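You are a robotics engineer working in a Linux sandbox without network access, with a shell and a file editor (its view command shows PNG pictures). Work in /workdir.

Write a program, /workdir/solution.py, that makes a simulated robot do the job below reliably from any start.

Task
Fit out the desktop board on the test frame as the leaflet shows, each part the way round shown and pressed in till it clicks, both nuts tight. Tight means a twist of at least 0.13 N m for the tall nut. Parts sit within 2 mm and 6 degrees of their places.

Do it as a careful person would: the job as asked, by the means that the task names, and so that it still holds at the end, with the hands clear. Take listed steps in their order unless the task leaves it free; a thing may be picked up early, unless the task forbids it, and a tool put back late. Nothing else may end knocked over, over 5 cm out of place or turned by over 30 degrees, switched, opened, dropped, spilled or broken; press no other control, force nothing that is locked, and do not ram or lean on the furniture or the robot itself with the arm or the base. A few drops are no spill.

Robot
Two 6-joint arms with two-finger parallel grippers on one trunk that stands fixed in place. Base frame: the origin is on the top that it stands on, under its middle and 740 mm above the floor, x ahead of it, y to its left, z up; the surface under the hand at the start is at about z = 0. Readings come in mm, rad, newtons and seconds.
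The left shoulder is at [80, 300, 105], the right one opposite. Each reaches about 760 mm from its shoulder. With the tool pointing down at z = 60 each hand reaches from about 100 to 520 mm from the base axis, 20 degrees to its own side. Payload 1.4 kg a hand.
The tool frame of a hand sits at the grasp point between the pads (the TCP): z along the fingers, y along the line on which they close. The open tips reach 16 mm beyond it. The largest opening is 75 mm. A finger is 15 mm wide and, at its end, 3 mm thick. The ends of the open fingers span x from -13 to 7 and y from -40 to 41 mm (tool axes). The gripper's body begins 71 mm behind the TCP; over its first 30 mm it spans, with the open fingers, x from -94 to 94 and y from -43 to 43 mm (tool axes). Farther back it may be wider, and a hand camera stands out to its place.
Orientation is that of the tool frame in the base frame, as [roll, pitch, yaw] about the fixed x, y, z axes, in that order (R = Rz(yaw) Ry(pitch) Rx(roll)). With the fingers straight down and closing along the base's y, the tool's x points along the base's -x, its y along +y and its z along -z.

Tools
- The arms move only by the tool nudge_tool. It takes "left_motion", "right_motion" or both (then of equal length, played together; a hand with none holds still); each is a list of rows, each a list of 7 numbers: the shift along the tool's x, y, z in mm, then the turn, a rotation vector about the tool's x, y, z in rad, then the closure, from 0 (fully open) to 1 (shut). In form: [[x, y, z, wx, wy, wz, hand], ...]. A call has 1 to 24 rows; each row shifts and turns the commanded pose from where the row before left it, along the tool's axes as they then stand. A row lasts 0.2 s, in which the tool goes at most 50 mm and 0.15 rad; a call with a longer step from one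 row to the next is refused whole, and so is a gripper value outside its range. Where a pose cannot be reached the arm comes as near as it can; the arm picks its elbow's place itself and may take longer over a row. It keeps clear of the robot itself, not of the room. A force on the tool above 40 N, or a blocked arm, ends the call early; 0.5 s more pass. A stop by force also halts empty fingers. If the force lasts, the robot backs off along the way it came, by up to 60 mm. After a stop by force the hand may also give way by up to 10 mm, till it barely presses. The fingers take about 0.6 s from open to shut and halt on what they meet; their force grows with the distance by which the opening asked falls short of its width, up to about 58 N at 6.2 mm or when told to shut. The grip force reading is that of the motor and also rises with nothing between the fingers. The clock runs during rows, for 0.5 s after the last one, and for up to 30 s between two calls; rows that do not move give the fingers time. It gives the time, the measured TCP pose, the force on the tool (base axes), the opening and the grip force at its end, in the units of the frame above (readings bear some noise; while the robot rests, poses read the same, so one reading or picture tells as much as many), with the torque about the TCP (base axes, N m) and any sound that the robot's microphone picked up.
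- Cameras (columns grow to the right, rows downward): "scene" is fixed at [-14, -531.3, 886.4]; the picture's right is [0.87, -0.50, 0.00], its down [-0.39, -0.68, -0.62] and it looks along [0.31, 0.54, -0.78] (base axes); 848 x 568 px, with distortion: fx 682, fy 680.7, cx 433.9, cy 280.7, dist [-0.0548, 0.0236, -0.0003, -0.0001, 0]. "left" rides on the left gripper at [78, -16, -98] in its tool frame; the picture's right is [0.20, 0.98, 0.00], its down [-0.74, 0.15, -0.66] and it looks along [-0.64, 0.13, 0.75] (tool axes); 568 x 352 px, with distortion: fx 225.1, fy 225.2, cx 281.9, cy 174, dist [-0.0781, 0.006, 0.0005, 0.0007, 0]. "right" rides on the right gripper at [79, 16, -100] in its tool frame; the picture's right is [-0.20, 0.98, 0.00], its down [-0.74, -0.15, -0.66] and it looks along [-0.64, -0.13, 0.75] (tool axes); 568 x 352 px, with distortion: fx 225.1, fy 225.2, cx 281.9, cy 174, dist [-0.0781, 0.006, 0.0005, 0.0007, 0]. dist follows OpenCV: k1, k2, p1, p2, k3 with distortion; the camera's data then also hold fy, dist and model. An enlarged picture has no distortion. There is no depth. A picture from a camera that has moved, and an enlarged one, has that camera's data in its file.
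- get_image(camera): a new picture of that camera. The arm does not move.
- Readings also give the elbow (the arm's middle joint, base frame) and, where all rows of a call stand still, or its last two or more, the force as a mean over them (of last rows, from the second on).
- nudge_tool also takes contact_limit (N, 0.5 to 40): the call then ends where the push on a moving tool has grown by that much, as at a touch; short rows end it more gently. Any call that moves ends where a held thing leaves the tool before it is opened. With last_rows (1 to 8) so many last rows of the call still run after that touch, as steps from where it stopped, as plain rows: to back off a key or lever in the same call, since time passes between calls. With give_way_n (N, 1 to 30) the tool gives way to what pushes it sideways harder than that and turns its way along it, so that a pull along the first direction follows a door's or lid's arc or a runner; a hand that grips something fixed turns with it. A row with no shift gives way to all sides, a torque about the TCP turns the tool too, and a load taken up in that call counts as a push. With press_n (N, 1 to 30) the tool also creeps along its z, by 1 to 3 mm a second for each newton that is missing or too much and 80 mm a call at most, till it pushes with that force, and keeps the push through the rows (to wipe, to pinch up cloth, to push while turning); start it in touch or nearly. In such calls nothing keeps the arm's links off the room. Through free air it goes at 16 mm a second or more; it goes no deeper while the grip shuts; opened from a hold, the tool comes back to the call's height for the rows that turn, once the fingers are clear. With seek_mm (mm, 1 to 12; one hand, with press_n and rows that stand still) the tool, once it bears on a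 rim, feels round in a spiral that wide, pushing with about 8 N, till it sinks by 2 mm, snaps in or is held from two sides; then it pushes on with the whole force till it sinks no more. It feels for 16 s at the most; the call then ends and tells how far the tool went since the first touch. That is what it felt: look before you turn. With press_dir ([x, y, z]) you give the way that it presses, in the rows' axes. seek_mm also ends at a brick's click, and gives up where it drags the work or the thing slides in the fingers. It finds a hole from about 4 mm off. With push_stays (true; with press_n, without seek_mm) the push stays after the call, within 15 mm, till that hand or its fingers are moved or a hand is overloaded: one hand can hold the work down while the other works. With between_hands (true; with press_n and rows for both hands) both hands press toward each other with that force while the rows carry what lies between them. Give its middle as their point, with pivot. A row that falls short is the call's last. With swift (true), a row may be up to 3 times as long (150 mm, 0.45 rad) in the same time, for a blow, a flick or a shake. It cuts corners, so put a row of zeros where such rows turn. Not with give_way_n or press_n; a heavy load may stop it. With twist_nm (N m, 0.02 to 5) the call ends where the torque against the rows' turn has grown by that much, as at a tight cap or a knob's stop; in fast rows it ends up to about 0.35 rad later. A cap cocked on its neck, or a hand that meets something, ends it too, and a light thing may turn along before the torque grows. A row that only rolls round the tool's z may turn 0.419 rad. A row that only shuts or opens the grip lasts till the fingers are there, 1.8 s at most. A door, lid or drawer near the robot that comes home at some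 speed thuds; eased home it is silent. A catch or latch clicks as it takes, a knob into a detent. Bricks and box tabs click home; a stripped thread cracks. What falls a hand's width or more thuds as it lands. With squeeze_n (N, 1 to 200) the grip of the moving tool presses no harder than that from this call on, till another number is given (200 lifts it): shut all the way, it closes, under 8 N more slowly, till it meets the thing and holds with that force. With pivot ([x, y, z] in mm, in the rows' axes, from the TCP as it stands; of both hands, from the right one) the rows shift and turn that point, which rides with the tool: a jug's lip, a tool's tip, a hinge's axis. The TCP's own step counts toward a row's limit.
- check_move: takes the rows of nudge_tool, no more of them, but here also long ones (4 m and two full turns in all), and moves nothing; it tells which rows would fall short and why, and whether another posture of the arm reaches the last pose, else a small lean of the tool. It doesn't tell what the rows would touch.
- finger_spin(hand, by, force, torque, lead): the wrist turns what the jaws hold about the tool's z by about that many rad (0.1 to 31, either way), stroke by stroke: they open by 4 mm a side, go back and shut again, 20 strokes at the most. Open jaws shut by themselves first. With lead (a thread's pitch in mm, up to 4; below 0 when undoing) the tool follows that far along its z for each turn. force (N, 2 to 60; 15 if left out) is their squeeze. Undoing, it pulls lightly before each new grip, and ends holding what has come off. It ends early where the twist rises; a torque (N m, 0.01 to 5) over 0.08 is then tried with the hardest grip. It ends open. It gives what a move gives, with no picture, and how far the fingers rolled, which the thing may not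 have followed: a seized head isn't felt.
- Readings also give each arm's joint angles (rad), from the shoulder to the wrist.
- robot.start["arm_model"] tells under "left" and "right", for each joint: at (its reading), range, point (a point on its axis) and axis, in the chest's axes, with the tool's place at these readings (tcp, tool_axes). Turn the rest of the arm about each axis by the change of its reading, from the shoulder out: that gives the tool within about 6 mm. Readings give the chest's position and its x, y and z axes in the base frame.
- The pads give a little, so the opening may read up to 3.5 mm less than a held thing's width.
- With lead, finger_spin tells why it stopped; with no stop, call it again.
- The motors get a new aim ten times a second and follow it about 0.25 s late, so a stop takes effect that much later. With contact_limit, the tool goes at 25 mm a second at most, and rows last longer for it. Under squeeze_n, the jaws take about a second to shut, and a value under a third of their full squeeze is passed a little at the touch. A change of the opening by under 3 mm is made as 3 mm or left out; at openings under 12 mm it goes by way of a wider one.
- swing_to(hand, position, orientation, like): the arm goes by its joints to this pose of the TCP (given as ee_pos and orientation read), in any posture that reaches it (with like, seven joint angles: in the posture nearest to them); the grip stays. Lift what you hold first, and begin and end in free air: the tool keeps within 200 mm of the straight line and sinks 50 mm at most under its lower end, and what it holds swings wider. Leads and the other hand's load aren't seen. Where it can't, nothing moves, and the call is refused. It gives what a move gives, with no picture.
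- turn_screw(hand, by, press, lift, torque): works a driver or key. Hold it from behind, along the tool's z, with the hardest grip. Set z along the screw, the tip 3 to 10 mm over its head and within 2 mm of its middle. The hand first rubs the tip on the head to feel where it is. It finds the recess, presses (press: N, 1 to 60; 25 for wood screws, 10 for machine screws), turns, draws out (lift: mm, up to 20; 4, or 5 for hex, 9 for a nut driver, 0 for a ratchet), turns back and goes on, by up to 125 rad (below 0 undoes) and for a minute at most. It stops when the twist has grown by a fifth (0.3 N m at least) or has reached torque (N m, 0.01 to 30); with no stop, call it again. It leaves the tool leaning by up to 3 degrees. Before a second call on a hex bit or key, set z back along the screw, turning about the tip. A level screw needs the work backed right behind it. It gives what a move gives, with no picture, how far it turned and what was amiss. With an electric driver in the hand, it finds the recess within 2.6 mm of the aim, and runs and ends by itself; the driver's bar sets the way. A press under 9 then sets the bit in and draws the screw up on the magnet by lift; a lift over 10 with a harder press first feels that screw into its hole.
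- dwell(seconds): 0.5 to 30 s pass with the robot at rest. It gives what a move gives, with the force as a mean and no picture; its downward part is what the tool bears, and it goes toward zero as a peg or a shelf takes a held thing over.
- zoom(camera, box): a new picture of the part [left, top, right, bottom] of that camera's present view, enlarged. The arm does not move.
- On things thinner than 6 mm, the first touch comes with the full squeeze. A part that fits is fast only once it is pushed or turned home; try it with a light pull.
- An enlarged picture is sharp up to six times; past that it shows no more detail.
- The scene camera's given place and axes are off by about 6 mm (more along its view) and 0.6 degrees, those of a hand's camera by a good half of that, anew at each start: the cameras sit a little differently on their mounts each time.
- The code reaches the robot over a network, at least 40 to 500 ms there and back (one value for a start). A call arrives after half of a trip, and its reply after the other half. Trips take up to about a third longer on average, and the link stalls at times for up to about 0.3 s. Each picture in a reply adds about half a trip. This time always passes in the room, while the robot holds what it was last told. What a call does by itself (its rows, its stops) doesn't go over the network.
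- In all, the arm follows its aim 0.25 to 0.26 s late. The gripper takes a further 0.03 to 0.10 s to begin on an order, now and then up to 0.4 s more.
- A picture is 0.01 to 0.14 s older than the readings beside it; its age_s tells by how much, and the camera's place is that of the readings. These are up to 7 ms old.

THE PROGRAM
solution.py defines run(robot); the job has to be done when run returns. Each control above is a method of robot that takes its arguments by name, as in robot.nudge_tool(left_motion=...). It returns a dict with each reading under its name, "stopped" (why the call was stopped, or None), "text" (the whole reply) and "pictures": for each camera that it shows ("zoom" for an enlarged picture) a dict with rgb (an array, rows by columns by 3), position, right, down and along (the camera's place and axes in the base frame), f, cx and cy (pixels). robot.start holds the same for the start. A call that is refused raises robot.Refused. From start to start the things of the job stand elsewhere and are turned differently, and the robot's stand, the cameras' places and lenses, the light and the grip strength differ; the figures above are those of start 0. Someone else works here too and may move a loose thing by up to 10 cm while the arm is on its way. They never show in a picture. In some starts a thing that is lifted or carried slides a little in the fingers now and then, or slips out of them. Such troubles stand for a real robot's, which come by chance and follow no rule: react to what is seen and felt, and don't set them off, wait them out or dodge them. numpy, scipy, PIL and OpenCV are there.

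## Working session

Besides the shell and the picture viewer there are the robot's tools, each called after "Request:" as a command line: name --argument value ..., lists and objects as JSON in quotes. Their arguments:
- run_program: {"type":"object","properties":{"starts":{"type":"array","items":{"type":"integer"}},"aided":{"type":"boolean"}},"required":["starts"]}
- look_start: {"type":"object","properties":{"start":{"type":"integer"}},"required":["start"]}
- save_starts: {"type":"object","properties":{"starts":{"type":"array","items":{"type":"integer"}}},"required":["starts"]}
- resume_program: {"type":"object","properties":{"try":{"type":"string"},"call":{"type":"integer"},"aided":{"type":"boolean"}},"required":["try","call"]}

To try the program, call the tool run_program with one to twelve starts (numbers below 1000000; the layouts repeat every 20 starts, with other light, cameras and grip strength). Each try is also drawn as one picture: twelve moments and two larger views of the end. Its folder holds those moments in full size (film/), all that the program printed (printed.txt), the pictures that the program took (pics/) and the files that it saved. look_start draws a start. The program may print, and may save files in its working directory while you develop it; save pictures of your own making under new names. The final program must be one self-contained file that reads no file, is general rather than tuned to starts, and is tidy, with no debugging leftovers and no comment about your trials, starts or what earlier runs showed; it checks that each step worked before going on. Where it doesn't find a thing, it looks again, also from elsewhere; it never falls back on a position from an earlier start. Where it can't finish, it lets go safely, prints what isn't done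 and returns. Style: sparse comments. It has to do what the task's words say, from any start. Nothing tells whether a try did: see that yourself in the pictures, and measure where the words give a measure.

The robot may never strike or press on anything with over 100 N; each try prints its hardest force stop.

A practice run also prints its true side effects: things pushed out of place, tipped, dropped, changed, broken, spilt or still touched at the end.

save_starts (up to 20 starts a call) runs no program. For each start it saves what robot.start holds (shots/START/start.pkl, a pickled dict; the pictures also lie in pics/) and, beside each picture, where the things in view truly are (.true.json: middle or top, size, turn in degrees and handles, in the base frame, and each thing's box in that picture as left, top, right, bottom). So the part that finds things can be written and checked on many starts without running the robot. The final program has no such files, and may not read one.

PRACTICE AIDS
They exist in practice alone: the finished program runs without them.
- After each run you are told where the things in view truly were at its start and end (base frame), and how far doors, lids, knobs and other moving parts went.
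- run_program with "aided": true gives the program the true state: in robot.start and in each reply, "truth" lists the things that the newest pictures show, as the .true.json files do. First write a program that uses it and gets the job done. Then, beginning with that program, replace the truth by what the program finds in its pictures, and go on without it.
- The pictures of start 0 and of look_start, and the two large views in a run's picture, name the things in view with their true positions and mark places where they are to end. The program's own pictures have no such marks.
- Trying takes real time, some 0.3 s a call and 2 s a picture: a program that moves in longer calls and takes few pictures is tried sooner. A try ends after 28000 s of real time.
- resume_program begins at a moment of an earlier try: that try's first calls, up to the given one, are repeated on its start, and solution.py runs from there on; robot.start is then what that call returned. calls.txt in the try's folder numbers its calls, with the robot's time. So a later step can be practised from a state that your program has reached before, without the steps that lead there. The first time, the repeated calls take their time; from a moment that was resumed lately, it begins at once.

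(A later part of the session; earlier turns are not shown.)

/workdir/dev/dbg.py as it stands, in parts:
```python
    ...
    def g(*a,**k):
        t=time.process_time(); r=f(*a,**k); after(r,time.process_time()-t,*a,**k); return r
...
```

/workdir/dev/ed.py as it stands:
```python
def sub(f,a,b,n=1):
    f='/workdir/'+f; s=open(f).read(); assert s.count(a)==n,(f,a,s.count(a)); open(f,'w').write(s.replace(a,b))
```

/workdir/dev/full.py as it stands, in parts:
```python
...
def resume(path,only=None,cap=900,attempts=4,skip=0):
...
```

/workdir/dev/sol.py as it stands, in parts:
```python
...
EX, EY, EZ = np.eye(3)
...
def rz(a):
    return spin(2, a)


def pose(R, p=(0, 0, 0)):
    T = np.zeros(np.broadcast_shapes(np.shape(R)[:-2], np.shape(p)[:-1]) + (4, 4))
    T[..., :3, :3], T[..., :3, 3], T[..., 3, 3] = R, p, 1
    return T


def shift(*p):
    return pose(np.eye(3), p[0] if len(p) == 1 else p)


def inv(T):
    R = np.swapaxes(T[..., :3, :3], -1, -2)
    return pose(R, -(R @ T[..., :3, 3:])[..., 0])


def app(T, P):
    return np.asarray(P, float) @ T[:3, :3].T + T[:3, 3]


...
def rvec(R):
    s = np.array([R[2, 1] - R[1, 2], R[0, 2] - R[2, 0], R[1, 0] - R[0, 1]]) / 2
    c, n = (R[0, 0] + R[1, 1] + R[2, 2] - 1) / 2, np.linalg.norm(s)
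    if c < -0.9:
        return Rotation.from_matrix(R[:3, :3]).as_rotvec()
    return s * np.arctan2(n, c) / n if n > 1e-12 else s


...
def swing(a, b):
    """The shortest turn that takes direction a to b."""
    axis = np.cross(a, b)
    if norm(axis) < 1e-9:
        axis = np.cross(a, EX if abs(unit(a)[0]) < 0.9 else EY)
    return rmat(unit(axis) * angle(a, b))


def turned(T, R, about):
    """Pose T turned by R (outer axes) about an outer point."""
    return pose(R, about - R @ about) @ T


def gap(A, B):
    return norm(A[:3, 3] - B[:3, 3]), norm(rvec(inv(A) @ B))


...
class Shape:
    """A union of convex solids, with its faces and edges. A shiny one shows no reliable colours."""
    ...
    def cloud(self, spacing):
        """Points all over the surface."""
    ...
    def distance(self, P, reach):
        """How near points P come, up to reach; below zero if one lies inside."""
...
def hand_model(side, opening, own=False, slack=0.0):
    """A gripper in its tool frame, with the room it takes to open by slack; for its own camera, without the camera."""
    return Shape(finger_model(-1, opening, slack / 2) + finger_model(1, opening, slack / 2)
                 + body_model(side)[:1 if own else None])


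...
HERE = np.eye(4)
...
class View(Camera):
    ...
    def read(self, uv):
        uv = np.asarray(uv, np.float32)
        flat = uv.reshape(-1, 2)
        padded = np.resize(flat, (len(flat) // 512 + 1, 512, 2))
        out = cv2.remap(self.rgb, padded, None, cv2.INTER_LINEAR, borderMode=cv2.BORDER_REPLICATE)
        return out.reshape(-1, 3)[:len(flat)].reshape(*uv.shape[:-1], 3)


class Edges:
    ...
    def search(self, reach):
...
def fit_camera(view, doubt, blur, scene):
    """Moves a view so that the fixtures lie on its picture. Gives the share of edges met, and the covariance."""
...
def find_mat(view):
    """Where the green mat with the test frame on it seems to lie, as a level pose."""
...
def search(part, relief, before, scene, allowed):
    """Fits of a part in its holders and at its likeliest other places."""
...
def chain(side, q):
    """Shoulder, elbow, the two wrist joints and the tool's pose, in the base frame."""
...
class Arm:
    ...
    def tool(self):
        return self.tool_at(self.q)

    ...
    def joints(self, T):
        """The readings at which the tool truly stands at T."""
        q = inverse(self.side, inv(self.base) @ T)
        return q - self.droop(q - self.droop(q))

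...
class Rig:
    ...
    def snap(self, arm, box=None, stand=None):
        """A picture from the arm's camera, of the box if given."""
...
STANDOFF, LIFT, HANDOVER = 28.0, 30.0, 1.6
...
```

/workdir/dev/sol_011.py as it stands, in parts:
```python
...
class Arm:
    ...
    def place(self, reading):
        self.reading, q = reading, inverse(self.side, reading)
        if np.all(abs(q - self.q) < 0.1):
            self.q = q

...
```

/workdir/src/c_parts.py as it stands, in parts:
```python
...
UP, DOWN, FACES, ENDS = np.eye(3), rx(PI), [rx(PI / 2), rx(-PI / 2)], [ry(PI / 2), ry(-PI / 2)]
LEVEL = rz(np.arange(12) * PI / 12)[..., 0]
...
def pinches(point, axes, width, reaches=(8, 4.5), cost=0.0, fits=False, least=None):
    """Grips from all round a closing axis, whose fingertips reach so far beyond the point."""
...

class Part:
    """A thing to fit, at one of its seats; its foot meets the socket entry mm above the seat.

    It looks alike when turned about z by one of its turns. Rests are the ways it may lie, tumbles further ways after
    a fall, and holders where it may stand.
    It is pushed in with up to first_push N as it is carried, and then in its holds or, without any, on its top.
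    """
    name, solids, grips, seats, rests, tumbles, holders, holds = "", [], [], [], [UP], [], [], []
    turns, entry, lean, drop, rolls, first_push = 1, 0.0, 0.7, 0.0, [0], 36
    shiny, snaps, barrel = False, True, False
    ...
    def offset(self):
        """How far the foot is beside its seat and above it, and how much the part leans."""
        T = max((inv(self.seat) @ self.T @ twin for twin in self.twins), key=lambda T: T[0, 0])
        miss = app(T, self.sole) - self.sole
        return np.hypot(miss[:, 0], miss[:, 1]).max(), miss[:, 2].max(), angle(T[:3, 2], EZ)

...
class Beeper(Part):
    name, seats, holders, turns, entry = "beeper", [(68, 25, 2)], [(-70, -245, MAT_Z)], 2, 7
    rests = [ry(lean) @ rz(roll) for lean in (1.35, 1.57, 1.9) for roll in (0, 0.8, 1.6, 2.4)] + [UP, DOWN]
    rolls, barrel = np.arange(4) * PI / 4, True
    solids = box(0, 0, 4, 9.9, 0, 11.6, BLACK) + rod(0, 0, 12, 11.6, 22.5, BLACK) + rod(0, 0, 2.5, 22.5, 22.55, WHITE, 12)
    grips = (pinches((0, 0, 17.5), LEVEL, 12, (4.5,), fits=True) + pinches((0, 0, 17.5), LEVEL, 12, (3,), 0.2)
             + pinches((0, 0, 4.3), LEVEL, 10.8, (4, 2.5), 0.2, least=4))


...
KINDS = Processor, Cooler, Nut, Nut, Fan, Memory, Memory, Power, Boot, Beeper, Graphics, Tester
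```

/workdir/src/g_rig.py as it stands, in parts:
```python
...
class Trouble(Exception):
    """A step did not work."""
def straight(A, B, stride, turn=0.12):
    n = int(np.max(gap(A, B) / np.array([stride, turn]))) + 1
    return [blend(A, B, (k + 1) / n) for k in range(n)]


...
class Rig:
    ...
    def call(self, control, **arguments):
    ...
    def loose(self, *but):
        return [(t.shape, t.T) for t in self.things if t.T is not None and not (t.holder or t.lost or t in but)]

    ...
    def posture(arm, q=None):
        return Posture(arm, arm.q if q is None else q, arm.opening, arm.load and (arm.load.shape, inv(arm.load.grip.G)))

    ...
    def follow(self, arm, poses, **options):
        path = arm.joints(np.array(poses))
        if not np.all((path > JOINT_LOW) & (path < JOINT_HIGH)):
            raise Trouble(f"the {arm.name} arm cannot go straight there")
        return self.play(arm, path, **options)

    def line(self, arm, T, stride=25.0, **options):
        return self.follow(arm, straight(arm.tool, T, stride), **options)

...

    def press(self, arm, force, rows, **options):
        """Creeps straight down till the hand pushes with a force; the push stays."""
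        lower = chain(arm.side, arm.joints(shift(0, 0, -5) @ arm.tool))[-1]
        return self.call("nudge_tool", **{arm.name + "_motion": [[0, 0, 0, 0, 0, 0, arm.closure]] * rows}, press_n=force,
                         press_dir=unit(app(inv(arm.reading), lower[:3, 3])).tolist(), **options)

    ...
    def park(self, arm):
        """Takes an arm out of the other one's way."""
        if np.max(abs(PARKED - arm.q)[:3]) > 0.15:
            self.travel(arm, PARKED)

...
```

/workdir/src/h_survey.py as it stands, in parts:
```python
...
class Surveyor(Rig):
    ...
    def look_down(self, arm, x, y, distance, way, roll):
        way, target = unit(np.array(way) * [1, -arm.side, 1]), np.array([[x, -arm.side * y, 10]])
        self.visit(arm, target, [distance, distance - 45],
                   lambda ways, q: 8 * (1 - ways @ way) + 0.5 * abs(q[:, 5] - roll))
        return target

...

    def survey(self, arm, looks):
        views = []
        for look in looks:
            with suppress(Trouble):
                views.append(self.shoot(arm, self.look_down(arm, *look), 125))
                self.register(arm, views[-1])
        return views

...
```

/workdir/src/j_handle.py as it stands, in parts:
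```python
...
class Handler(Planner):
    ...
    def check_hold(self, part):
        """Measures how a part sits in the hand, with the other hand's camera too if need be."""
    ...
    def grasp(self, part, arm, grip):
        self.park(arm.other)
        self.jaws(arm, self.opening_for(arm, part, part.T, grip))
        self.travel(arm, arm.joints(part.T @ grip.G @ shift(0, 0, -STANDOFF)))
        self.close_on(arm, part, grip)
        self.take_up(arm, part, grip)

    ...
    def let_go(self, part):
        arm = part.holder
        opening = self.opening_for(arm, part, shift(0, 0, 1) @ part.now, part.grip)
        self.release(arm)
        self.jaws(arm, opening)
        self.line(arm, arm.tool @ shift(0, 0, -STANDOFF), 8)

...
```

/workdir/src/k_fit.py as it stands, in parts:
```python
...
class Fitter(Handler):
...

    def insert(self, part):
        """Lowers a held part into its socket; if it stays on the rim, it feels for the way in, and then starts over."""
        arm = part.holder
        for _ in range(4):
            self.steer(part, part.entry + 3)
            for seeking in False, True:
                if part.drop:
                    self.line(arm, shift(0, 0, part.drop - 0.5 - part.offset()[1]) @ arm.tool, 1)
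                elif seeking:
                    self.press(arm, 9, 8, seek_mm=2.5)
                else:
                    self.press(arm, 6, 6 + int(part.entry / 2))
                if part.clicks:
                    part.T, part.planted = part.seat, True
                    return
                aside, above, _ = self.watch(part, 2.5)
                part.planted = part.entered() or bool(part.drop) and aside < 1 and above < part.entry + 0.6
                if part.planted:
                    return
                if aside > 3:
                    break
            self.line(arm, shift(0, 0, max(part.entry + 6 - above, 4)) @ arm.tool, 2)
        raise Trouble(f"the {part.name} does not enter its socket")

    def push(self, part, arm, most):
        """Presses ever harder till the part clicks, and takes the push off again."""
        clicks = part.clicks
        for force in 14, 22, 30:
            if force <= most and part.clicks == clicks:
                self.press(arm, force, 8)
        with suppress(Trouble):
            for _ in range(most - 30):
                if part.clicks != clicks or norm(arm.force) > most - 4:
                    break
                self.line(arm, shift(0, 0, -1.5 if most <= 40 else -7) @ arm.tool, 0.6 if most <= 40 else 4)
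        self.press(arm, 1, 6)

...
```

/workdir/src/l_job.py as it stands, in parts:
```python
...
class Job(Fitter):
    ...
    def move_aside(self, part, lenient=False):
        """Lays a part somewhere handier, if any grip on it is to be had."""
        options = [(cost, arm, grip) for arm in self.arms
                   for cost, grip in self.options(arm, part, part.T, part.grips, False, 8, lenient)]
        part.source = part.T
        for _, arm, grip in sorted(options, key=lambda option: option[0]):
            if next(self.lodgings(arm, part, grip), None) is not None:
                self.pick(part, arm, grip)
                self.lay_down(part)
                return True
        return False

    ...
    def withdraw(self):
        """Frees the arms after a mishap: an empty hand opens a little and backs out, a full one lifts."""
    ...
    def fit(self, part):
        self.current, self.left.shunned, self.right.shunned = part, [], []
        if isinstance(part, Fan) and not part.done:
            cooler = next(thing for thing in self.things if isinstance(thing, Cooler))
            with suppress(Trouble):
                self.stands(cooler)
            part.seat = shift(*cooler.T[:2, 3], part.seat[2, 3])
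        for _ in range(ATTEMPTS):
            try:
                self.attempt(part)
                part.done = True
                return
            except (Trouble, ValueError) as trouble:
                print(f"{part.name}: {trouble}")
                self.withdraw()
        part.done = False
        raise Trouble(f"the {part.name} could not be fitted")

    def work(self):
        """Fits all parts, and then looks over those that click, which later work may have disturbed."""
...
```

```bash
cd /workdir; cat > /tmp/w4.py <<'E'
import sys,re,glob
for d in sorted(sum((glob.glob(f'/workdir/runs/{r}*') for r in sys.argv[1:]),[])):
    L=open(d+'/log.txt').read().split('\n'); on=False; out=''; last=''; n=0
    for l in L:
        if '## > memory' in l: on=True; out=''; n=0; ins=False
        if not on: continue
        m=re.search(r'seat\(([^)]*)\)',l)
        if m:
            v=list(map(float,m[1].split())); e=66*v[5]/57.3; h=66*v[3]/57.3
            last=f'[{v[0]+e:.1f},{v[0]-e:.1f}|{v[2]-h:.1f},{v[2]+h:.1f}|{v[4]:.1f}]'
        if "'press_n': 6}" in l: out+=' pre'+last; ins=True
        if 'seek' in l: out+=' SEEK'
        if '-- let_go' in l and n==0: out+=' in'+last
        if '-- shove' in l:
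            n+=1
            if n<4: out+=' S'+last
        if 'snap' in l: out+=f' snap@{n}'
        if '## ok memory' in l:
            on=False
            if ins: print(d[-11:][:3],d[-2:],out,f'n={n}',last)
E
python3 /tmp/w4.py 025 026
```

```text
025 20  pre[-0.4,-0.6|18.9,19.1|0.3] in[0.0,-0.2|6.8,6.6|0.1] S[0.4,-0.0|5.0,4.4|-0.2] snap@1 S[0.3,-0.3|0.2,2.0|-0.4] n=2 [0.9,0.7|1.1,0.7|-1.4]
025 20  pre[0.7,0.7|18.5,18.1|0.0] in[0.8,0.8|9.2,9.8|-0.2] S[1.0,1.0|5.1,5.3|-0.5] S[0.1,0.7|0.7,4.7|0.1] snap@2 S[0.8,1.0|1.0,2.6|-0.8] n=5 [0.1,0.1|-0.1,1.7|-2.4]
025 21  pre[0.6,0.4|20.6,20.8|-0.1] in[0.7,0.7|6.6,6.4|0.5] S[0.5,0.3|6.2,5.8|1.7] S[0.5,0.5|4.6,5.8|2.5] S[0.7,0.5|5.4,5.0|3.5] snap@4 n=4 [1.7,1.9|2.0,1.6|-0.4]
025 21  pre[-0.4,-0.4|17.2,16.8|0.2] in[-1.5,0.3|6.7,3.9|0.6] S[-0.0,0.2|3.2,0.6|-0.6] snap@1 S[0.2,0.4|0.1,1.9|-0.0] n=2 [0.2,-0.0|-0.3,0.7|2.0]
025 24  pre[0.0,-0.4|16.1,16.5|-0.4] in[0.3,-0.1|10.2,9.6|-0.5] S[0.5,-0.1|5.9,4.3|-0.7] S[0.4,-0.2|4.2,6.0|-0.2] S[0.5,-0.5|4.1,0.9|1.1] snap@3 n=3 [0.2,-0.4|2.2,1.6|0.4]
025 24  pre[-0.1,-0.3|17.9,17.9|0.4] in[0.5,0.1|6.9,6.3|0.1] S[0.6,0.2|5.9,4.7|0.3] S[-0.0,0.4|0.5,5.5|0.3] snap@2 n=2 [0.0,-0.2|-0.4,0.8|2.2]
025 30  pre[0.4,0.4|20.4,20.2|0.1] in[0.5,0.1|6.5,6.7|0.5] S[0.3,0.1|5.1,4.5|0.6] S[-0.1,0.1|0.5,4.9|0.5] snap@2 n=2 [-0.1,0.1|0.5,0.7|1.3]
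025 30  pre[-0.4,-0.4|18.5,18.1|0.1] SEEK pre[0.2,0.6|17.7,18.3|-0.3] in[0.6,0.4|6.7,7.1|0.4] S[0.5,0.5|5.2,5.4|0.7] S[0.3,0.5|4.0,6.4|1.6] S[0.3,-0.7|3.3,0.9|3.6] snap@3 n=3 [0.2,-0.0|0.1,1.3|2.1]
025 32  pre[0.2,0.2|17.8,17.6|0.1] in[0.5,0.3|6.0,5.4|0.2] S[0.7,0.3|5.3,4.7|0.4] snap@1 S[0.1,0.3|0.5,3.7|-0.6] n=2 [0.3,0.1|1.3,0.7|-0.1]
025 32  pre[-0.6,-0.4|20.0,20.0|0.3] in[0.1,0.1|7.1,6.7|0.2] S[0.3,0.1|5.3,4.3|0.8] S[0.5,0.3|4.4,5.4|-0.5] S[0.6,-0.6|3.7,0.5|0.5] snap@3 n=3 [0.3,-0.3|1.2,1.6|-0.3]
025 33  pre[0.2,0.4|19.6,19.4|0.0] in[0.1,0.3|6.9,5.5|0.8] S[0.2,0.2|6.1,5.5|1.4] S[0.4,0.4|4.1,5.9|1.9] snap@2 S[0.3,-0.3|2.9,1.1|2.8] n=3 [0.2,-0.0|0.2,0.8|1.7]
025 33  pre[-0.3,-0.3|19.3,18.7|0.6] in[0.1,0.1|7.4,5.6|0.3] S[0.2,0.2|5.7,4.7|0.6] S[0.5,0.3|4.3,5.7|-0.2] S[0.2,-0.4|2.8,0.8|0.9] snap@3 n=3 [0.2,-0.2|0.0,1.4|-0.0]
025 34  pre[-0.7,-0.5|19.7,19.9|-0.1] in[0.1,-0.1|6.2,6.2|-0.1] S[0.3,-0.1|4.9,3.5|0.3] S[0.5,-0.1|4.5,4.7|0.2] S[0.5,-0.5|3.8,0.6|1.6] snap@3 n=3 [0.3,-0.3|1.0,2.0|1.3]
025 34  pre[-0.4,-0.2|17.7,17.9|0.1] in[-0.6,-0.6|6.9,6.3|0.6] S[-0.2,-0.4|5.2,3.4|0.7] snap@1 S[0.0,-0.4|0.7,1.9|0.4] n=2 [0.4,-0.6|-0.6,0.0|1.5]
025 35  pre[0.6,0.2|20.9,20.7|0.1] in[0.7,0.5|9.3,9.9|0.6] S[0.7,0.5|4.9,5.3|0.8] S[0.5,0.5|4.5,5.7|1.6] S[0.7,0.5|5.8,4.6|2.1] snap@4 n=7 [0.2,-0.0|0.1,1.5|-2.6]
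025 35  pre[-0.6,-0.4|20.8,20.8|0.2] in[-0.8,0.2|9.4,8.2|0.2] S[0.2,0.2|5.2,4.6|-0.3] S[-0.0,0.6|0.5,5.1|-0.0] snap@2 n=2 [0.3,0.5|0.6,0.2|0.2]
025 37  pre[0.5,0.1|18.2,18.0|-0.3] in[0.4,-0.0|6.7,5.3|-0.2] S[0.1,-0.1|3.0,1.4|-0.0] snap@1 S[0.0,-0.2|0.7,1.9|3.2] n=2 [2.1,1.5|1.8,1.4|-0.1]
025 37  pre[-0.1,0.3|18.8,17.6|-0.2] in[0.2,0.4|8.4,6.6|0.1] S[0.1,0.5|7.9,5.5|0.0] S[-0.0,0.4|0.2,5.8|0.4] snap@2 n=2 [-0.0,0.0|0.1,1.1|2.0]
025 38  pre[0.3,0.1|20.9,21.1|0.2] in[0.2,-0.0|7.3,8.7|0.2] S[0.3,0.1|3.9,5.1|0.3] S[0.0,-0.2|0.6,4.8|-0.0] snap@2 S[-0.1,-0.3|2.4,2.6|0.8] n=4 [0.0,-0.2|0.9,0.3|0.2]
025 38  pre[-0.3,-0.3|18.4,18.0|0.2] in[0.1,-0.1|6.8,5.6|-0.1] S[0.1,-0.1|5.2,4.0|-0.1] S[-0.2,0.0|0.2,4.6|-0.9] snap@2 n=2 [-0.1,-0.1|1.7,0.3|-0.2]
026 41  pre[0.8,0.8|19.5,19.3|-0.1] in[1.6,1.4|7.3,6.1|-0.4] S[0.7,0.7|6.7,5.7|1.0] S[0.7,0.3|6.0,4.8|3.8] S[1.1,-0.1|6.6,5.0|1.9] snap@18 n=18 [-0.0,0.2|1.5,1.7|1.7]
026 41  pre[0.6,0.4|16.4,16.8|-0.3] in[1.0,0.6|6.3,5.3|-0.5] S[-0.0,0.2|4.4,4.2|1.3] S[0.6,0.8|4.3,5.5|-0.6] snap@2 S[0.6,0.4|4.0,1.4|1.0] n=3 [0.5,0.7|0.4,0.6|-0.8]
026 42  pre[-0.6,-0.2|17.7,17.9|-0.0] in[-0.1,0.1|6.7,5.7|-0.4] S[-0.2,0.0|6.2,4.4|0.4] S[0.0,0.0|0.3,5.3|-0.3] snap@2 n=2 [0.2,-0.0|0.7,0.9|1.3]
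026 42  pre[0.6,0.4|18.5,18.5|-0.1] in[0.7,0.5|7.0,5.0|-0.5] S[0.6,-0.0|4.9,2.5|-0.2] snap@1 S[0.0,-0.2|-0.1,1.3|1.5] n=2 [0.2,-0.4|-0.6,0.0|2.7]
026 43  pre[0.3,-0.7|17.6,18.8|-0.1] in[0.4,-0.2|7.4,7.8|-0.2] S[0.5,-0.1|4.7,4.7|-0.2] S[0.0,-0.2|0.8,2.8|0.9] snap@2 S[0.0,-0.2|2.3,0.7|0.9] n=3 [0.0,0.0|0.4,-0.8|1.4]
026 43  pre[0.8,0.2|18.9,19.1|-0.0] in[1.1,0.5|7.6,6.4|-0.0] S[0.8,0.2|5.3,4.3|0.5] snap@1 S[-0.0,0.0|1.0,1.4|2.3] S[-0.3,-0.3|0.4,0.4|6.5] n=3 [0.0,-0.2|0.3,0.3|1.6]
026 44  pre[-0.1,-0.5|15.4,15.8|0.1] in[0.4,-0.2|6.4,5.8|-0.1] S[0.3,-0.3|3.2,2.0|-0.1] snap@1 n=1 [0.3,0.1|0.7,1.1|-0.6]
026 44  pre[0.2,0.2|20.0,19.6|-0.2] in[0.4,0.2|7.0,6.4|-0.3] S[0.1,0.1|5.3,3.9|0.4] S[0.2,0.4|0.3,4.5|0.3] snap@2 n=2 [0.2,-0.0|0.2,1.2|2.1]
026 45  pre[-0.0,0.0|18.6,18.6|-0.0] in[-0.1,0.3|6.8,5.8|-0.3] S[-0.2,0.2|5.4,4.0|-0.3] S[-0.2,0.2|0.4,5.0|-0.7] snap@2 n=2 [-0.0,0.2|1.1,0.5|0.0]
026 45  pre[0.5,0.3|19.4,18.0|-0.2] in[1.0,0.8|6.5,4.9|-0.6] S[0.9,0.7|6.1,4.7|-0.4] S[0.5,0.5|4.5,6.5|0.8] S[0.0,-0.4|3.7,0.3|0.9] snap@3 n=3 [0.1,-0.3|0.1,1.9|0.0]
026 46  pre[0.7,0.5|19.2,19.6|0.2] in[1.4,1.0|6.2,5.8|0.1] S[-0.0,0.2|5.2,4.8|2.5] S[0.4,0.6|4.2,5.8|2.0] S[0.3,-0.3|3.7,1.1|1.8] snap@3 n=3 [0.2,-0.2|0.7,1.3|0.6]
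026 46  pre[1.0,0.8|17.9,17.9|0.0] in[1.4,1.2|6.9,6.3|-0.2] S[-0.2,0.2|5.3,3.9|2.9] S[0.5,0.7|4.1,6.1|1.4] S[0.3,-0.3|3.3,1.5|2.1] snap@3 n=3 [0.4,0.2|-0.0,1.8|0.9]
026 52  pre[1.4,1.0|20.0,19.8|-0.2] in[1.4,1.0|8.0,7.6|-0.1] S[1.1,0.1|6.4,5.4|1.5] S[1.0,0.0|5.8,5.2|2.7] S[1.1,-0.5|5.3,3.5|5.8] snap@6 n=6 [0.2,-0.0|0.9,0.9|1.0]
026 52  pre[0.4,0.4|17.3,17.9|0.0] in[1.4,1.2|6.3,5.7|0.0] S[0.7,0.1|6.6,5.6|2.0] S[0.6,0.8|4.2,6.0|1.0] snap@2 S[0.5,-0.1|3.1,1.3|1.9] n=3 [0.4,0.2|0.1,1.9|0.7]
026 56  pre[0.7,0.9|18.6,18.4|-0.1] in[1.0,1.2|6.7,5.5|-0.1] S[0.6,0.4|5.9,6.1|1.1] S[0.4,0.4|4.2,5.8|2.0] S[0.3,-0.3|4.0,1.2|3.4] snap@3 n=3 [0.1,-0.1|0.1,0.7|2.3]
026 56  pre[0.3,0.7|18.3,18.5|0.1] in[1.1,1.1|7.6,7.4|0.1] S[0.7,0.5|5.9,6.3|1.4] S[0.2,0.4|4.1,6.5|2.5] S[0.2,-0.4|3.5,1.1|3.7] snap@3 n=3 [0.2,-0.2|0.4,1.0|2.3]
026 57  pre[0.1,0.1|20.1,20.1|0.2] in[0.7,0.7|6.2,5.6|0.2] S[0.1,-0.1|2.7,1.3|0.3] snap@1 n=1 [0.4,0.2|0.7,0.9|-1.1]
026 57  pre[-0.4,0.2|18.5,18.3|0.2] in[-1.1,0.7|6.3,4.5|0.6] S[-0.1,0.3|5.0,4.0|0.6] S[0.3,0.9|0.9,3.9|-1.3] snap@2 n=2 [0.3,0.3|1.0,1.6|0.2]
026 59  pre[0.3,0.1|18.6,18.6|-0.1] in[0.8,0.4|6.4,6.0|-0.2] S[0.4,0.2|5.3,4.1|0.5] S[-0.0,0.4|1.9,4.7|-0.9] snap@2 n=2 [0.1,0.3|2.2,1.2|0.7]
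026 59  pre[0.3,-0.1|17.0,17.4|-0.0] in[0.5,0.3|9.2,8.2|0.0] S[0.1,-0.1|6.0,5.0|1.2] S[0.6,0.4|4.7,5.1|-1.2] S[0.2,-0.4|4.6,0.4|0.5] snap@3 n=3 [0.1,-0.3|1.4,1.0|-0.5]
```

```bash
cd /workdir; grep -n "^def \|^class " src/a_geom.py src/d_vision.py src/e_find.py; sed -n '/^def fit_camera/,/^def /p;/^def find_mat/,$p' src/d_vision.py; sed -n '/^def find_mat/,/^def /p' src/e_find.py; sed -n '/^def gap/,/^def /p;/^def turned/,/^def /p;/^def swing/,/^def /p' src/a_geom.py; cat dev/full.py dev/ed.py
```

```text
src/a_geom.py:21:def spin(axis, a):
src/a_geom.py:32:def rx(a):
src/a_geom.py:36:def ry(a):
src/a_geom.py:40:def rz(a):
src/a_geom.py:44:def pose(R, p=(0, 0, 0)):
src/a_geom.py:50:def shift(*p):
src/a_geom.py:54:def inv(T):
src/a_geom.py:59:def app(T, P):
src/a_geom.py:63:def rmat(v):
src/a_geom.py:67:def rvec(R):
src/a_geom.py:75:def step(x):
src/a_geom.py:79:def twist(T):
src/a_geom.py:83:def rigid(T):
src/a_geom.py:88:def norm(v):
src/a_geom.py:92:def unit(v):
src/a_geom.py:96:def angle(a, b):
src/a_geom.py:100:def swing(a, b):
src/a_geom.py:108:def turned(T, R, about):
src/a_geom.py:113:def gap(A, B):
src/a_geom.py:117:def blend(A, B, t):
src/a_geom.py:121:def widen(spread, move, turn):
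src/a_geom.py:128:def loft(low, high, colour, top=None, round_=False, faint=False):
src/a_geom.py:133:def prism(outline, a0, a1, colour, axis=2, **style):
src/a_geom.py:138:def block(x0, x1, y0, y1, z0, z1, colour, **style):
src/a_geom.py:142:def box(x, y, sx, sy, z0, z1, colour, **style):
src/a_geom.py:146:def ring(x, y, d, n=20):
src/a_geom.py:151:def rod(x, y, d, z0, z1, colour, n=20, **style):
src/a_geom.py:155:def rounded(x, y, sx, sy, r):
src/a_geom.py:161:def taper(low, high, z0, z1, colour):
src/a_geom.py:165:def wall(axis, a0, a1, inner, outer, z0, z1, bevel, colour, **style):
src/a_geom.py:172:def slab(outline, y0, y1, colour, **style):
src/a_geom.py:176:def pocket(x, y, sx, sy, ix, iy, z0, z1, bevel, colour, **style):
src/a_geom.py:182:class Shape:
src/a_geom.py:248:def clearance(P, scene, reach):
src/d_vision.py:8:def shading(normals):
src/d_vision.py:12:class Camera:
src/d_vision.py:61:class View(Camera):
src/d_vision.py:85:class Edges:
src/d_vision.py:177:def solve(edges, relative, x, blurs):
src/d_vision.py:195:def stages(start, end=0.25):
src/d_vision.py:200:def share(matches):
src/d_vision.py:205:def fit_camera(view, doubt, blur, scene):
src/d_vision.py:216:def greenness(rgb):
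src/d_vision.py:220:def plane(low, high, cell, z):
src/d_vision.py:225:def find_mat(view):
src/e_find.py:5:def alike(rgb, colour):
src/e_find.py:14:def spread_of(T, move, lift, lean, turn):
src/e_find.py:19:class Fit:
src/e_find.py:84:class Relief:
src/e_find.py:202:def best_views(views, shape, T, scene, count):
src/e_find.py:214:def try_pose(shape, T, views, scene, blur=2.5, finest=0.7):
src/e_find.py:223:def search(part, relief, before, scene, allowed):
def fit_camera(view, doubt, blur, scene):
    """Moves a view so that the fixtures lie on its picture. Gives the share of edges met, and the covariance."""
    start, x = view.C, np.zeros(6)
    for b in stages(blur, 0.3):
        edges = Edges(view, [(FIXTURES, HERE)] + scene + view.hidden_by())
        x, covariance = solve([edges.search(2.5 * b * edges.scale)], lambda x: [inv(start @ step(doubt @ x))], x,
                              [b, b, 0.8 * b, 0.6 * b])
        view.C = start @ step(doubt @ x)
    return share([edges.match(inv(view.C))]), doubt @ covariance @ doubt.T


def greenness(rgb):
def find_mat(view):
    """Where the green mat with the test frame on it seems to lie, as a level pose."""
    cell, span = 4.0, np.array([200, 300])
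    P = plane(-span - 220, span + 220, cell, MAT_Z)
    uv = view.project(P)
    seen = np.clip((greenness(view.read(uv)) - 0.07) / 0.04, -1, 1) * view.inside(uv)
    best = []
    for yaw in np.radians(np.arange(-18, 19, 2)):
        x, y = np.moveaxis(plane(-span, span, cell, 0) @ rz(yaw), -1, 0)[:2]
        green = (ground(x, y) == MAT_Z) & ((abs(x) > 104) | (abs(y) > 124))
        score = cv2.matchTemplate(seen.astype(np.float32), np.where(green, 1, -0.5).astype(np.float32), cv2.TM_CCORR)
        i = np.unravel_index(score.argmax(), score.shape)
        best.append((score[i], yaw, *(np.array(i) * cell - 220)))
    _, yaw, x, y = max(best)
    return pose(rz(yaw), (x, y, 0))
def swing(a, b):
    """The shortest turn that takes direction a to b."""
    axis = np.cross(a, b)
    if norm(axis) < 1e-9:
        axis = np.cross(a, EX if abs(unit(a)[0]) < 0.9 else EY)
    return rmat(unit(axis) * angle(a, b))


def turned(T, R, about):
def turned(T, R, about):
    """Pose T turned by R (outer axes) about an outer point."""
    return pose(R, about - R @ about) @ T


def gap(A, B):
def gap(A, B):
    return norm(A[:3, 3] - B[:3, 3]), norm(rvec(inv(A) @ B))


def blend(A, B, t):
import sys,os; sys.path.insert(0,'/workdir/dev')
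from hooks import *
import hooks
class Cap(BaseException): pass
def note(*a):
    log('##',*a); print(f'[{hooks.ROBOT.n}]',*[str(x)[:400 if 'Traceback' not in str(x) else 4000] for x in a],file=open('brief.txt','a'))
def patch(cap,attempts,go_on):
    sol.print=lambda *a:note(*a); sol.ATTEMPTS=attempts
    fit=Job.fit
    def fit2(self,part):
        checkpoint(self); t=hooks.ROBOT.t; note('>',part.name)
        try: fit(self,part)
        except Trouble as e:
            if not go_on: raise
            note('FAILED',e); self.clear_hands(); return
        o=part.offset(); note(f'ok {part.name} {o[0]:.1f} {o[1]:.1f} {np.degrees(o[2]):.1f} k{part.clicks} {hooks.ROBOT.t-t:.0f}s')
    Job.fit=fit2
    for owner,name in ((Job,'look_near'),(Job,'look_under'),(Job,'look_everywhere'),(Job,'move_aside'),(Handler,'hand_over'),(Handler,'lay_down'),(Fitter,'shove'),(Fitter,'stands'),(Fitter,'poke'),(Job,'withdraw'),(Handler,'grasp'),(Fitter,'hover'),(Handler,'let_go'),(Fitter,'tighten')):
        def mk(f,name):
            def g(self,*a,**k):
                if name=='withdraw' and isinstance(sys.exc_info()[1],ValueError): note(traceback.format_exc())
                if hooks.ROBOT.n>cap and name in('withdraw','grasp'): raise Cap()
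                log('--',name,getattr(a[0],'name','') if a else ''); return f(self,*a,**k)
            return g
        setattr(owner,name,mk(getattr(owner,name),name))
    wrap(Job,'spot',lambda r,dt,self,parts,*a:log('spot',*[f'{p.name[:4]}{f1(p.T[:3,3],0) if p.T is not None else None}+{len(p.guesses)}' for p in parts],f'{dt:.0f}s'))
def end(job):
    print(f'calls {hooks.ROBOT.n} t {hooks.ROBOT.t:.0f} cpu {time.process_time():.0f}', 'undone',[p.name[:4] for p in job.things if not p.done])
def runner(cap=1650,attempts=4,go_on=True):
    def run(robot):
        robot=Log(robot); install(robot); patch(cap,attempts,go_on); jobs=[]
        wrap(Job,'__init__',lambda r,dt,self,*a:jobs.append(self))
        try: sol.run(robot)
        except Cap: note('CAP')
        except Exception:
            note(traceback.format_exc()); print('CRASH')
        end(jobs[0])
    return run
run=runner()
def resume(path,only=None,cap=900,attempts=4,skip=0):
    def run(robot):
        job=restore(robot,path); patch(cap,attempts,True)
        try:
            for p in [p for p in job.things if not p.done][skip:][:only]: job.fit(p)
            job.clear_hands()
        except Cap: note('CAP')
        except Exception:
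            note(traceback.format_exc()); print('CRASH')
        end(job)
    return run
def sub(f,a,b,n=1):
    f='/workdir/'+f; s=open(f).read(); assert s.count(a)==n,(f,a,s.count(a)); open(f,'w').write(s.replace(a,b))
```

```bash
cd /workdir; cat > /tmp/e1.py <<'E'
import sys; sys.path.insert(0,'/workdir/dev')
from ed import sub
sub('src/g_rig.py','''    def press(self, arm, force, rows, **options):
        """Creeps straight down till the hand pushes with a force; the push stays."""
        lower = chain(arm.side, arm.joints(shift(0, 0, -5) @ arm.tool))[-1]
        return self.call("nudge_tool", **{arm.name + "_motion": [[0, 0, 0, 0, 0, 0, arm.closure]] * rows}, press_n=force,
''','''    def press(self, arm, force, rows, sway=0 * EX, **options):
        """Creeps straight down till the hand pushes with a force, and sways by up to two steps; the push stays."""
        lower = chain(arm.side, arm.joints(shift(0, 0, -5) @ arm.tool))[-1]
        steps = np.outer(np.resize([1, 1, -1, -1, -1, -1, 1, 1], rows), sway @ arm.tool[:3, :3]).tolist()
        return self.call("nudge_tool", **{arm.name + "_motion": [[*s, 0, 0, 0, arm.closure] for s in steps]}, press_n=force,
''')
sub('src/k_fit.py','''        """Presses ever harder till the part clicks, and takes the push off again."""
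        clicks = part.clicks
''','''        """Wiggles the part off any rim, presses ever harder till it clicks, and takes the push off again."""
        clicks = part.clicks
        if part.offset()[1] > 3:
            self.press(arm, 8, 16, 1.5 * UP[np.argmin(part.shape.high[:2])])
''')
sub('src/k_fit.py','''                    self.line(arm, shift(0, 0, part.drop - 0.5 - part.offset()[1]) @ arm.tool, 1)
''','''                    self.line(arm, shift(0, 0, -0.5 - self.headroom(part)) @ arm.tool, 1)
''')
sub('src/k_fit.py','''bool(part.drop) and aside < 1 and above < part.entry + 0.6
''','''bool(part.drop) and aside < 1 and self.headroom(part) < 1.2
''')
sub('src/k_fit.py','''    def insert(self, part):
''','''    def headroom(self, part):
        """How far a held part can sink till it is low enough to be dropped, or the fingertips meet the socket."""
        return min(part.offset()[1] - part.drop, self.posture(part.holder).cloud[:, 2].min() - part.seat[2, 3])

    def insert(self, part):
''')
sub('src/j_handle.py','''        part.source = part.T
        self.grasp(part, arm, grip)
        self.line(arm, shift(0, 0, LIFT) @ arm.tool, 6)
        self.check_hold(part)
''','''        """Takes a part and lifts it; one that leans in a holder is set upright first, or it would jam."""
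        part.source = part.T
        self.grasp(part, arm, grip)
        start = turned(arm.tool, swing(part.T[:3, 2], EZ) if part.T[2, 2] > 0.98 else UP, part.T[:3, 3])
        self.follow(arm, straight(arm.tool, start, 2) + straight(start, shift(0, 0, LIFT) @ start, 6))
        if arm.force[2] < -10 and arm.tool[2, 3] < start[2, 3] + LIFT - 5:
            self.line(arm, start, 4)
            self.let_go(part)
            raise Trouble(f"the {part.name} sticks")
        self.check_hold(part)
''')
sub('src/c_parts.py','''class Part:
''','''def sparing(solids, grips):
    """The grips in which the fingers can shut all the way without meeting the solids."""
    P, swept = Shape(solids).cloud(2), hand_model(1, 0, slack=12.0)
    return [grip for grip in grips if swept.distance(app(inv(grip.G), P), 2) > 1.2]


class Part:
''')
sub('src/c_parts.py','''    grips = (pinches((0, 0, 17.5), LEVEL, 12, (4.5,), fits=True) + pinches((0, 0, 17.5), LEVEL, 12, (3,), 0.2)
             + pinches((0, 0, 4.3), LEVEL, 10.8, (4, 2.5), 0.2, least=4))
''','''    grips = pinches((0, 0, 17.5), LEVEL, 12, (4.5,), fits=True) + pinches((0, 0, 17.5), LEVEL, 12, (3,), 0.2)
    for z, cost in (4.3, 0.2), (2.5, 0.3), (0.7, 0.6):
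        grips += sparing(solids[1:], pinches((0, 0, z), LEVEL, 10.8, (4, 2.5), cost, least=4))
''')
sub('src/h_survey.py','''    def survey(self, arm, looks):
''','''    def follow_board(self):
        """Moves the world frame along with the board, if that has been pushed from its place."""
        arm = min(self.arms, key=lambda arm: bool(arm.load))
        self.park(arm.other)
        self.look_down(arm, 0, 0, 380, (-0.25, 0.1, 1), 0)
        view = self.snap(arm)
        view.C = inv(find_mat(view)) @ view.C
        quality = fit_camera(view, np.diag(np.repeat([6, 0.02], 3)), 6, self.loose())[0]
        move = view.C @ inv(arm.tool @ arm.eye)
        move = pose(rz(rvec(move)[2]), move[:3, 3] * [1, 1, 0])
        if quality > 0.56 and np.any(gap(move, HERE) > np.array([4, 0.025])):
            for arm in self.arms:
                arm.rough_base = move @ arm.rough_base
                arm.sightings = [(q, move @ C, white) for q, C, white in arm.sightings]

    def survey(self, arm, looks):
''')
sub('src/l_job.py','''                self.withdraw()
        part.done = False
''','''                self.withdraw()
                with suppress(Trouble):
                    self.follow_board()
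        part.done = False
''')
E
python3 /tmp/e1.py; python3 dev/build.py; python3 dev/lint.py; cat > /tmp/w5.py <<'E'
import sys,time; sys.path.insert(0,'/workdir/dev'); t=time.time()
from dbg import *
print(time.time()-t); import collections
print(collections.Counter((tuple(g.point),g.width) for g in Beeper.grips))
for k in KINDS: print(k.name,np.argmin(k().shape.high[:2]),end='; ')
E
python3 /tmp/w5.py; cat dev/pl.py | head -30
```

```text
unused: []
long lines: [] lines 2483
1.936086893081665
Counter({((0, 0, 17.5), 12): 1152, ((0, 0, 0.7), 10.8): 624, ((0, 0, 2.5), 10.8): 461, ((0, 0, 4.3), 10.8): 288})
processor 0; cooler 0; nut 0; nut 0; fan 0; memory stick 0; memory stick 0; power module 1; boot stick 0; beeper 0; graphics card 1; test card 1; import sys; sys.path.insert(0,'/workdir/dev')
from det import *
def gs(g): 
    p=app(g.G,[-1,0,TIP]); return f"tip{np.round(p).astype(int)} z{np.round(g.G[:3,2],1)} w{g.width}".replace('  ',' ').replace('[ ','[').replace(' 0. ',' 0 ')
def world(n):
    V,L,R=survey(n); r=Planner.__new__(Planner); r.left,r.right=r.arms=L,R; r.current=None; r.chance=np.random.default_rng(0); L.shunned=[]; R.shunned=[]
    r.things=[K() for K in KINDS]
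    for p,T in zip(r.things,pickle.load(open(f'/workdir/dev/det/{n}.pkl','rb'))): p.T=T
    for p in r.things:
        for _ in range(2): p.T=shift(0,0,-clearance(app(p.T,p.shape.cloud(2.5)),[(FIXTURES,HERE),(TABLE,HERE)],6))@p.T
    for k,p in enumerate(r.things): p.seat=shift(p.seats[sum(type(o) is type(p) for o in r.things[:k])])
    return r
if __name__=='__main__':
  for n in sys.argv[1:]:
    r=world(int(n)); out=[]; t0=time.time()
    for p in r.things:
        t=time.time(); pl=r.plan(p,p.T)
        if len(sys.argv)==2: print(p.name,f'{r.cost:.2f} {time.time()-t:.1f}s',pl and [a.name[0]+' '+gs(g) for a,g in pl])
        out.append(f"{p.name[:3]} "+(''.join(a.name[0] for a,g in pl)+f"{r.cost:.1f}/{np.degrees(angle(pl[-1][1].G[:3,2],-EZ)):.0f}" if pl else 'NONE'))
        p.T=p.seat
    print(n,f'{time.time()-t0:.0f}s',' '.join(out),flush=True)
```

```bash
cd /workdir; (python3 dev/pl.py 0 1 2 3 4 5 6 8 9 10 > /tmp/pl1.txt 2>&1; python3 dev/pl.py 11 12 13 14 15 16 17 18 19 >> /tmp/pl1.txt 2>&1) & timeout 500 python3 dev/at.py 026_start45 1246; ls runs/026_start45/tr; cat > solution.py <<'E'
import sys; sys.path.insert(0,'/workdir/dev')
from full import resume
run=resume('/workdir/runs/026_start45/tr/1246.pkl',cap=400)
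E
```

```text
026_start45 1246 the test card is not seen at its socket
1246.pkl
```

Request:
resume_program --try "026_start45" --call 1246

```text
start 45: the program ran to its end; ended at 2051 s after 40 calls; force stops 1, the hardest at 42 N; side effects: none; picture: runs/027_start45/film.png
truly, at the start (base frame, mm): desktop processor middle [260.0, 225.0, 18.0], turned -90.0 degrees; finned cooler middle [440.0, 250.0, 25.0], turned -90.0 degrees; tall nut middle [302.0, 409.0, 15.0], turned 76.0 degrees; tall nut middle [204.0, 223.0, 13.0], turned 131.0 degrees; cooler fan middle [454.0, 400.0, 16.0], turned -124.0 degrees; red memory stick middle [370.0, 300.0, 24.0], turned -90.0 degrees; red memory stick middle [320.0, 300.0, 24.0], turned -90.0 degrees; graphics card middle [217.0, -65.0, 16.0], turned 82.0 degrees; red test card middle [413.0, -200.0, 36.0], turned -90.0 degrees; power module middle [292.0, -108.0, 14.0], turned -18.0 degrees; beeper middle [191.0, 24.0, 6.0], turned -165.0 degrees; yellow boot stick middle [285.0, -265.0, 32.0], turned -90.0 degrees; desktop leaflet middle [627.0, 196.0, 133.0], turned -87.0 degrees; rumpled work t-shirt middle [592.0, -157.0, 44.0], its own corners (two of the hem, then the upper outer ends) [[498.0, -165.0, 3.0], [602.0, -139.0, 2.0], [511.0, -286.0, 12.0], [523.0, -98.0, 1.0]], the middle of its top edge [702.0, -189.0, 5.0], 12% lying open; folded work t-shirt middle [394.0, -539.0, 29.0], turned -89.0 degrees; folded work t-shirt middle [411.0, -534.0, 9.0], turned -91.0 degrees
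truly, at the end (base frame, mm): finned cooler middle [329.0, 73.0, 55.0], turned -91.0 degrees; tall nut middle [327.0, 34.0, 63.0], turned -43.0 degrees; tall nut middle [329.0, 114.0, 63.0], turned -96.0 degrees; cooler fan middle [329.0, 73.0, 76.0], turned 89.0 degrees; red memory stick middle [249.0, 69.0, 48.0], turned -91.0 degrees; red memory stick middle [274.0, 69.0, 48.0], turned -91.0 degrees; graphics card middle [328.0, 152.0, 66.0], turned -91.0 degrees; red test card middle [358.0, 181.0, 60.0], turned -91.0 degrees; power module middle [349.0, 2.0, 51.0], turned -91.0 degrees; beeper middle [389.0, 116.0, 44.0], turned 89.0 degrees; yellow boot stick middle [388.0, 53.0, 57.0], turned -91.0 degrees; folded work t-shirt middle [394.0, -539.0, 29.0], turned -89.0 degrees; folded work t-shirt middle [411.0, -534.0, 9.0], turned -91.0 degrees; desktop leaflet middle [627.0, 196.0, 133.0], turned -87.0 degrees; test frame middle [320.0, 92.0, 29.0], turned -91.0 degrees; green work board middle [310.0, 92.0, 11.0], turned -91.0 degrees
calls 40 t 2051 cpu 26 undone []
```

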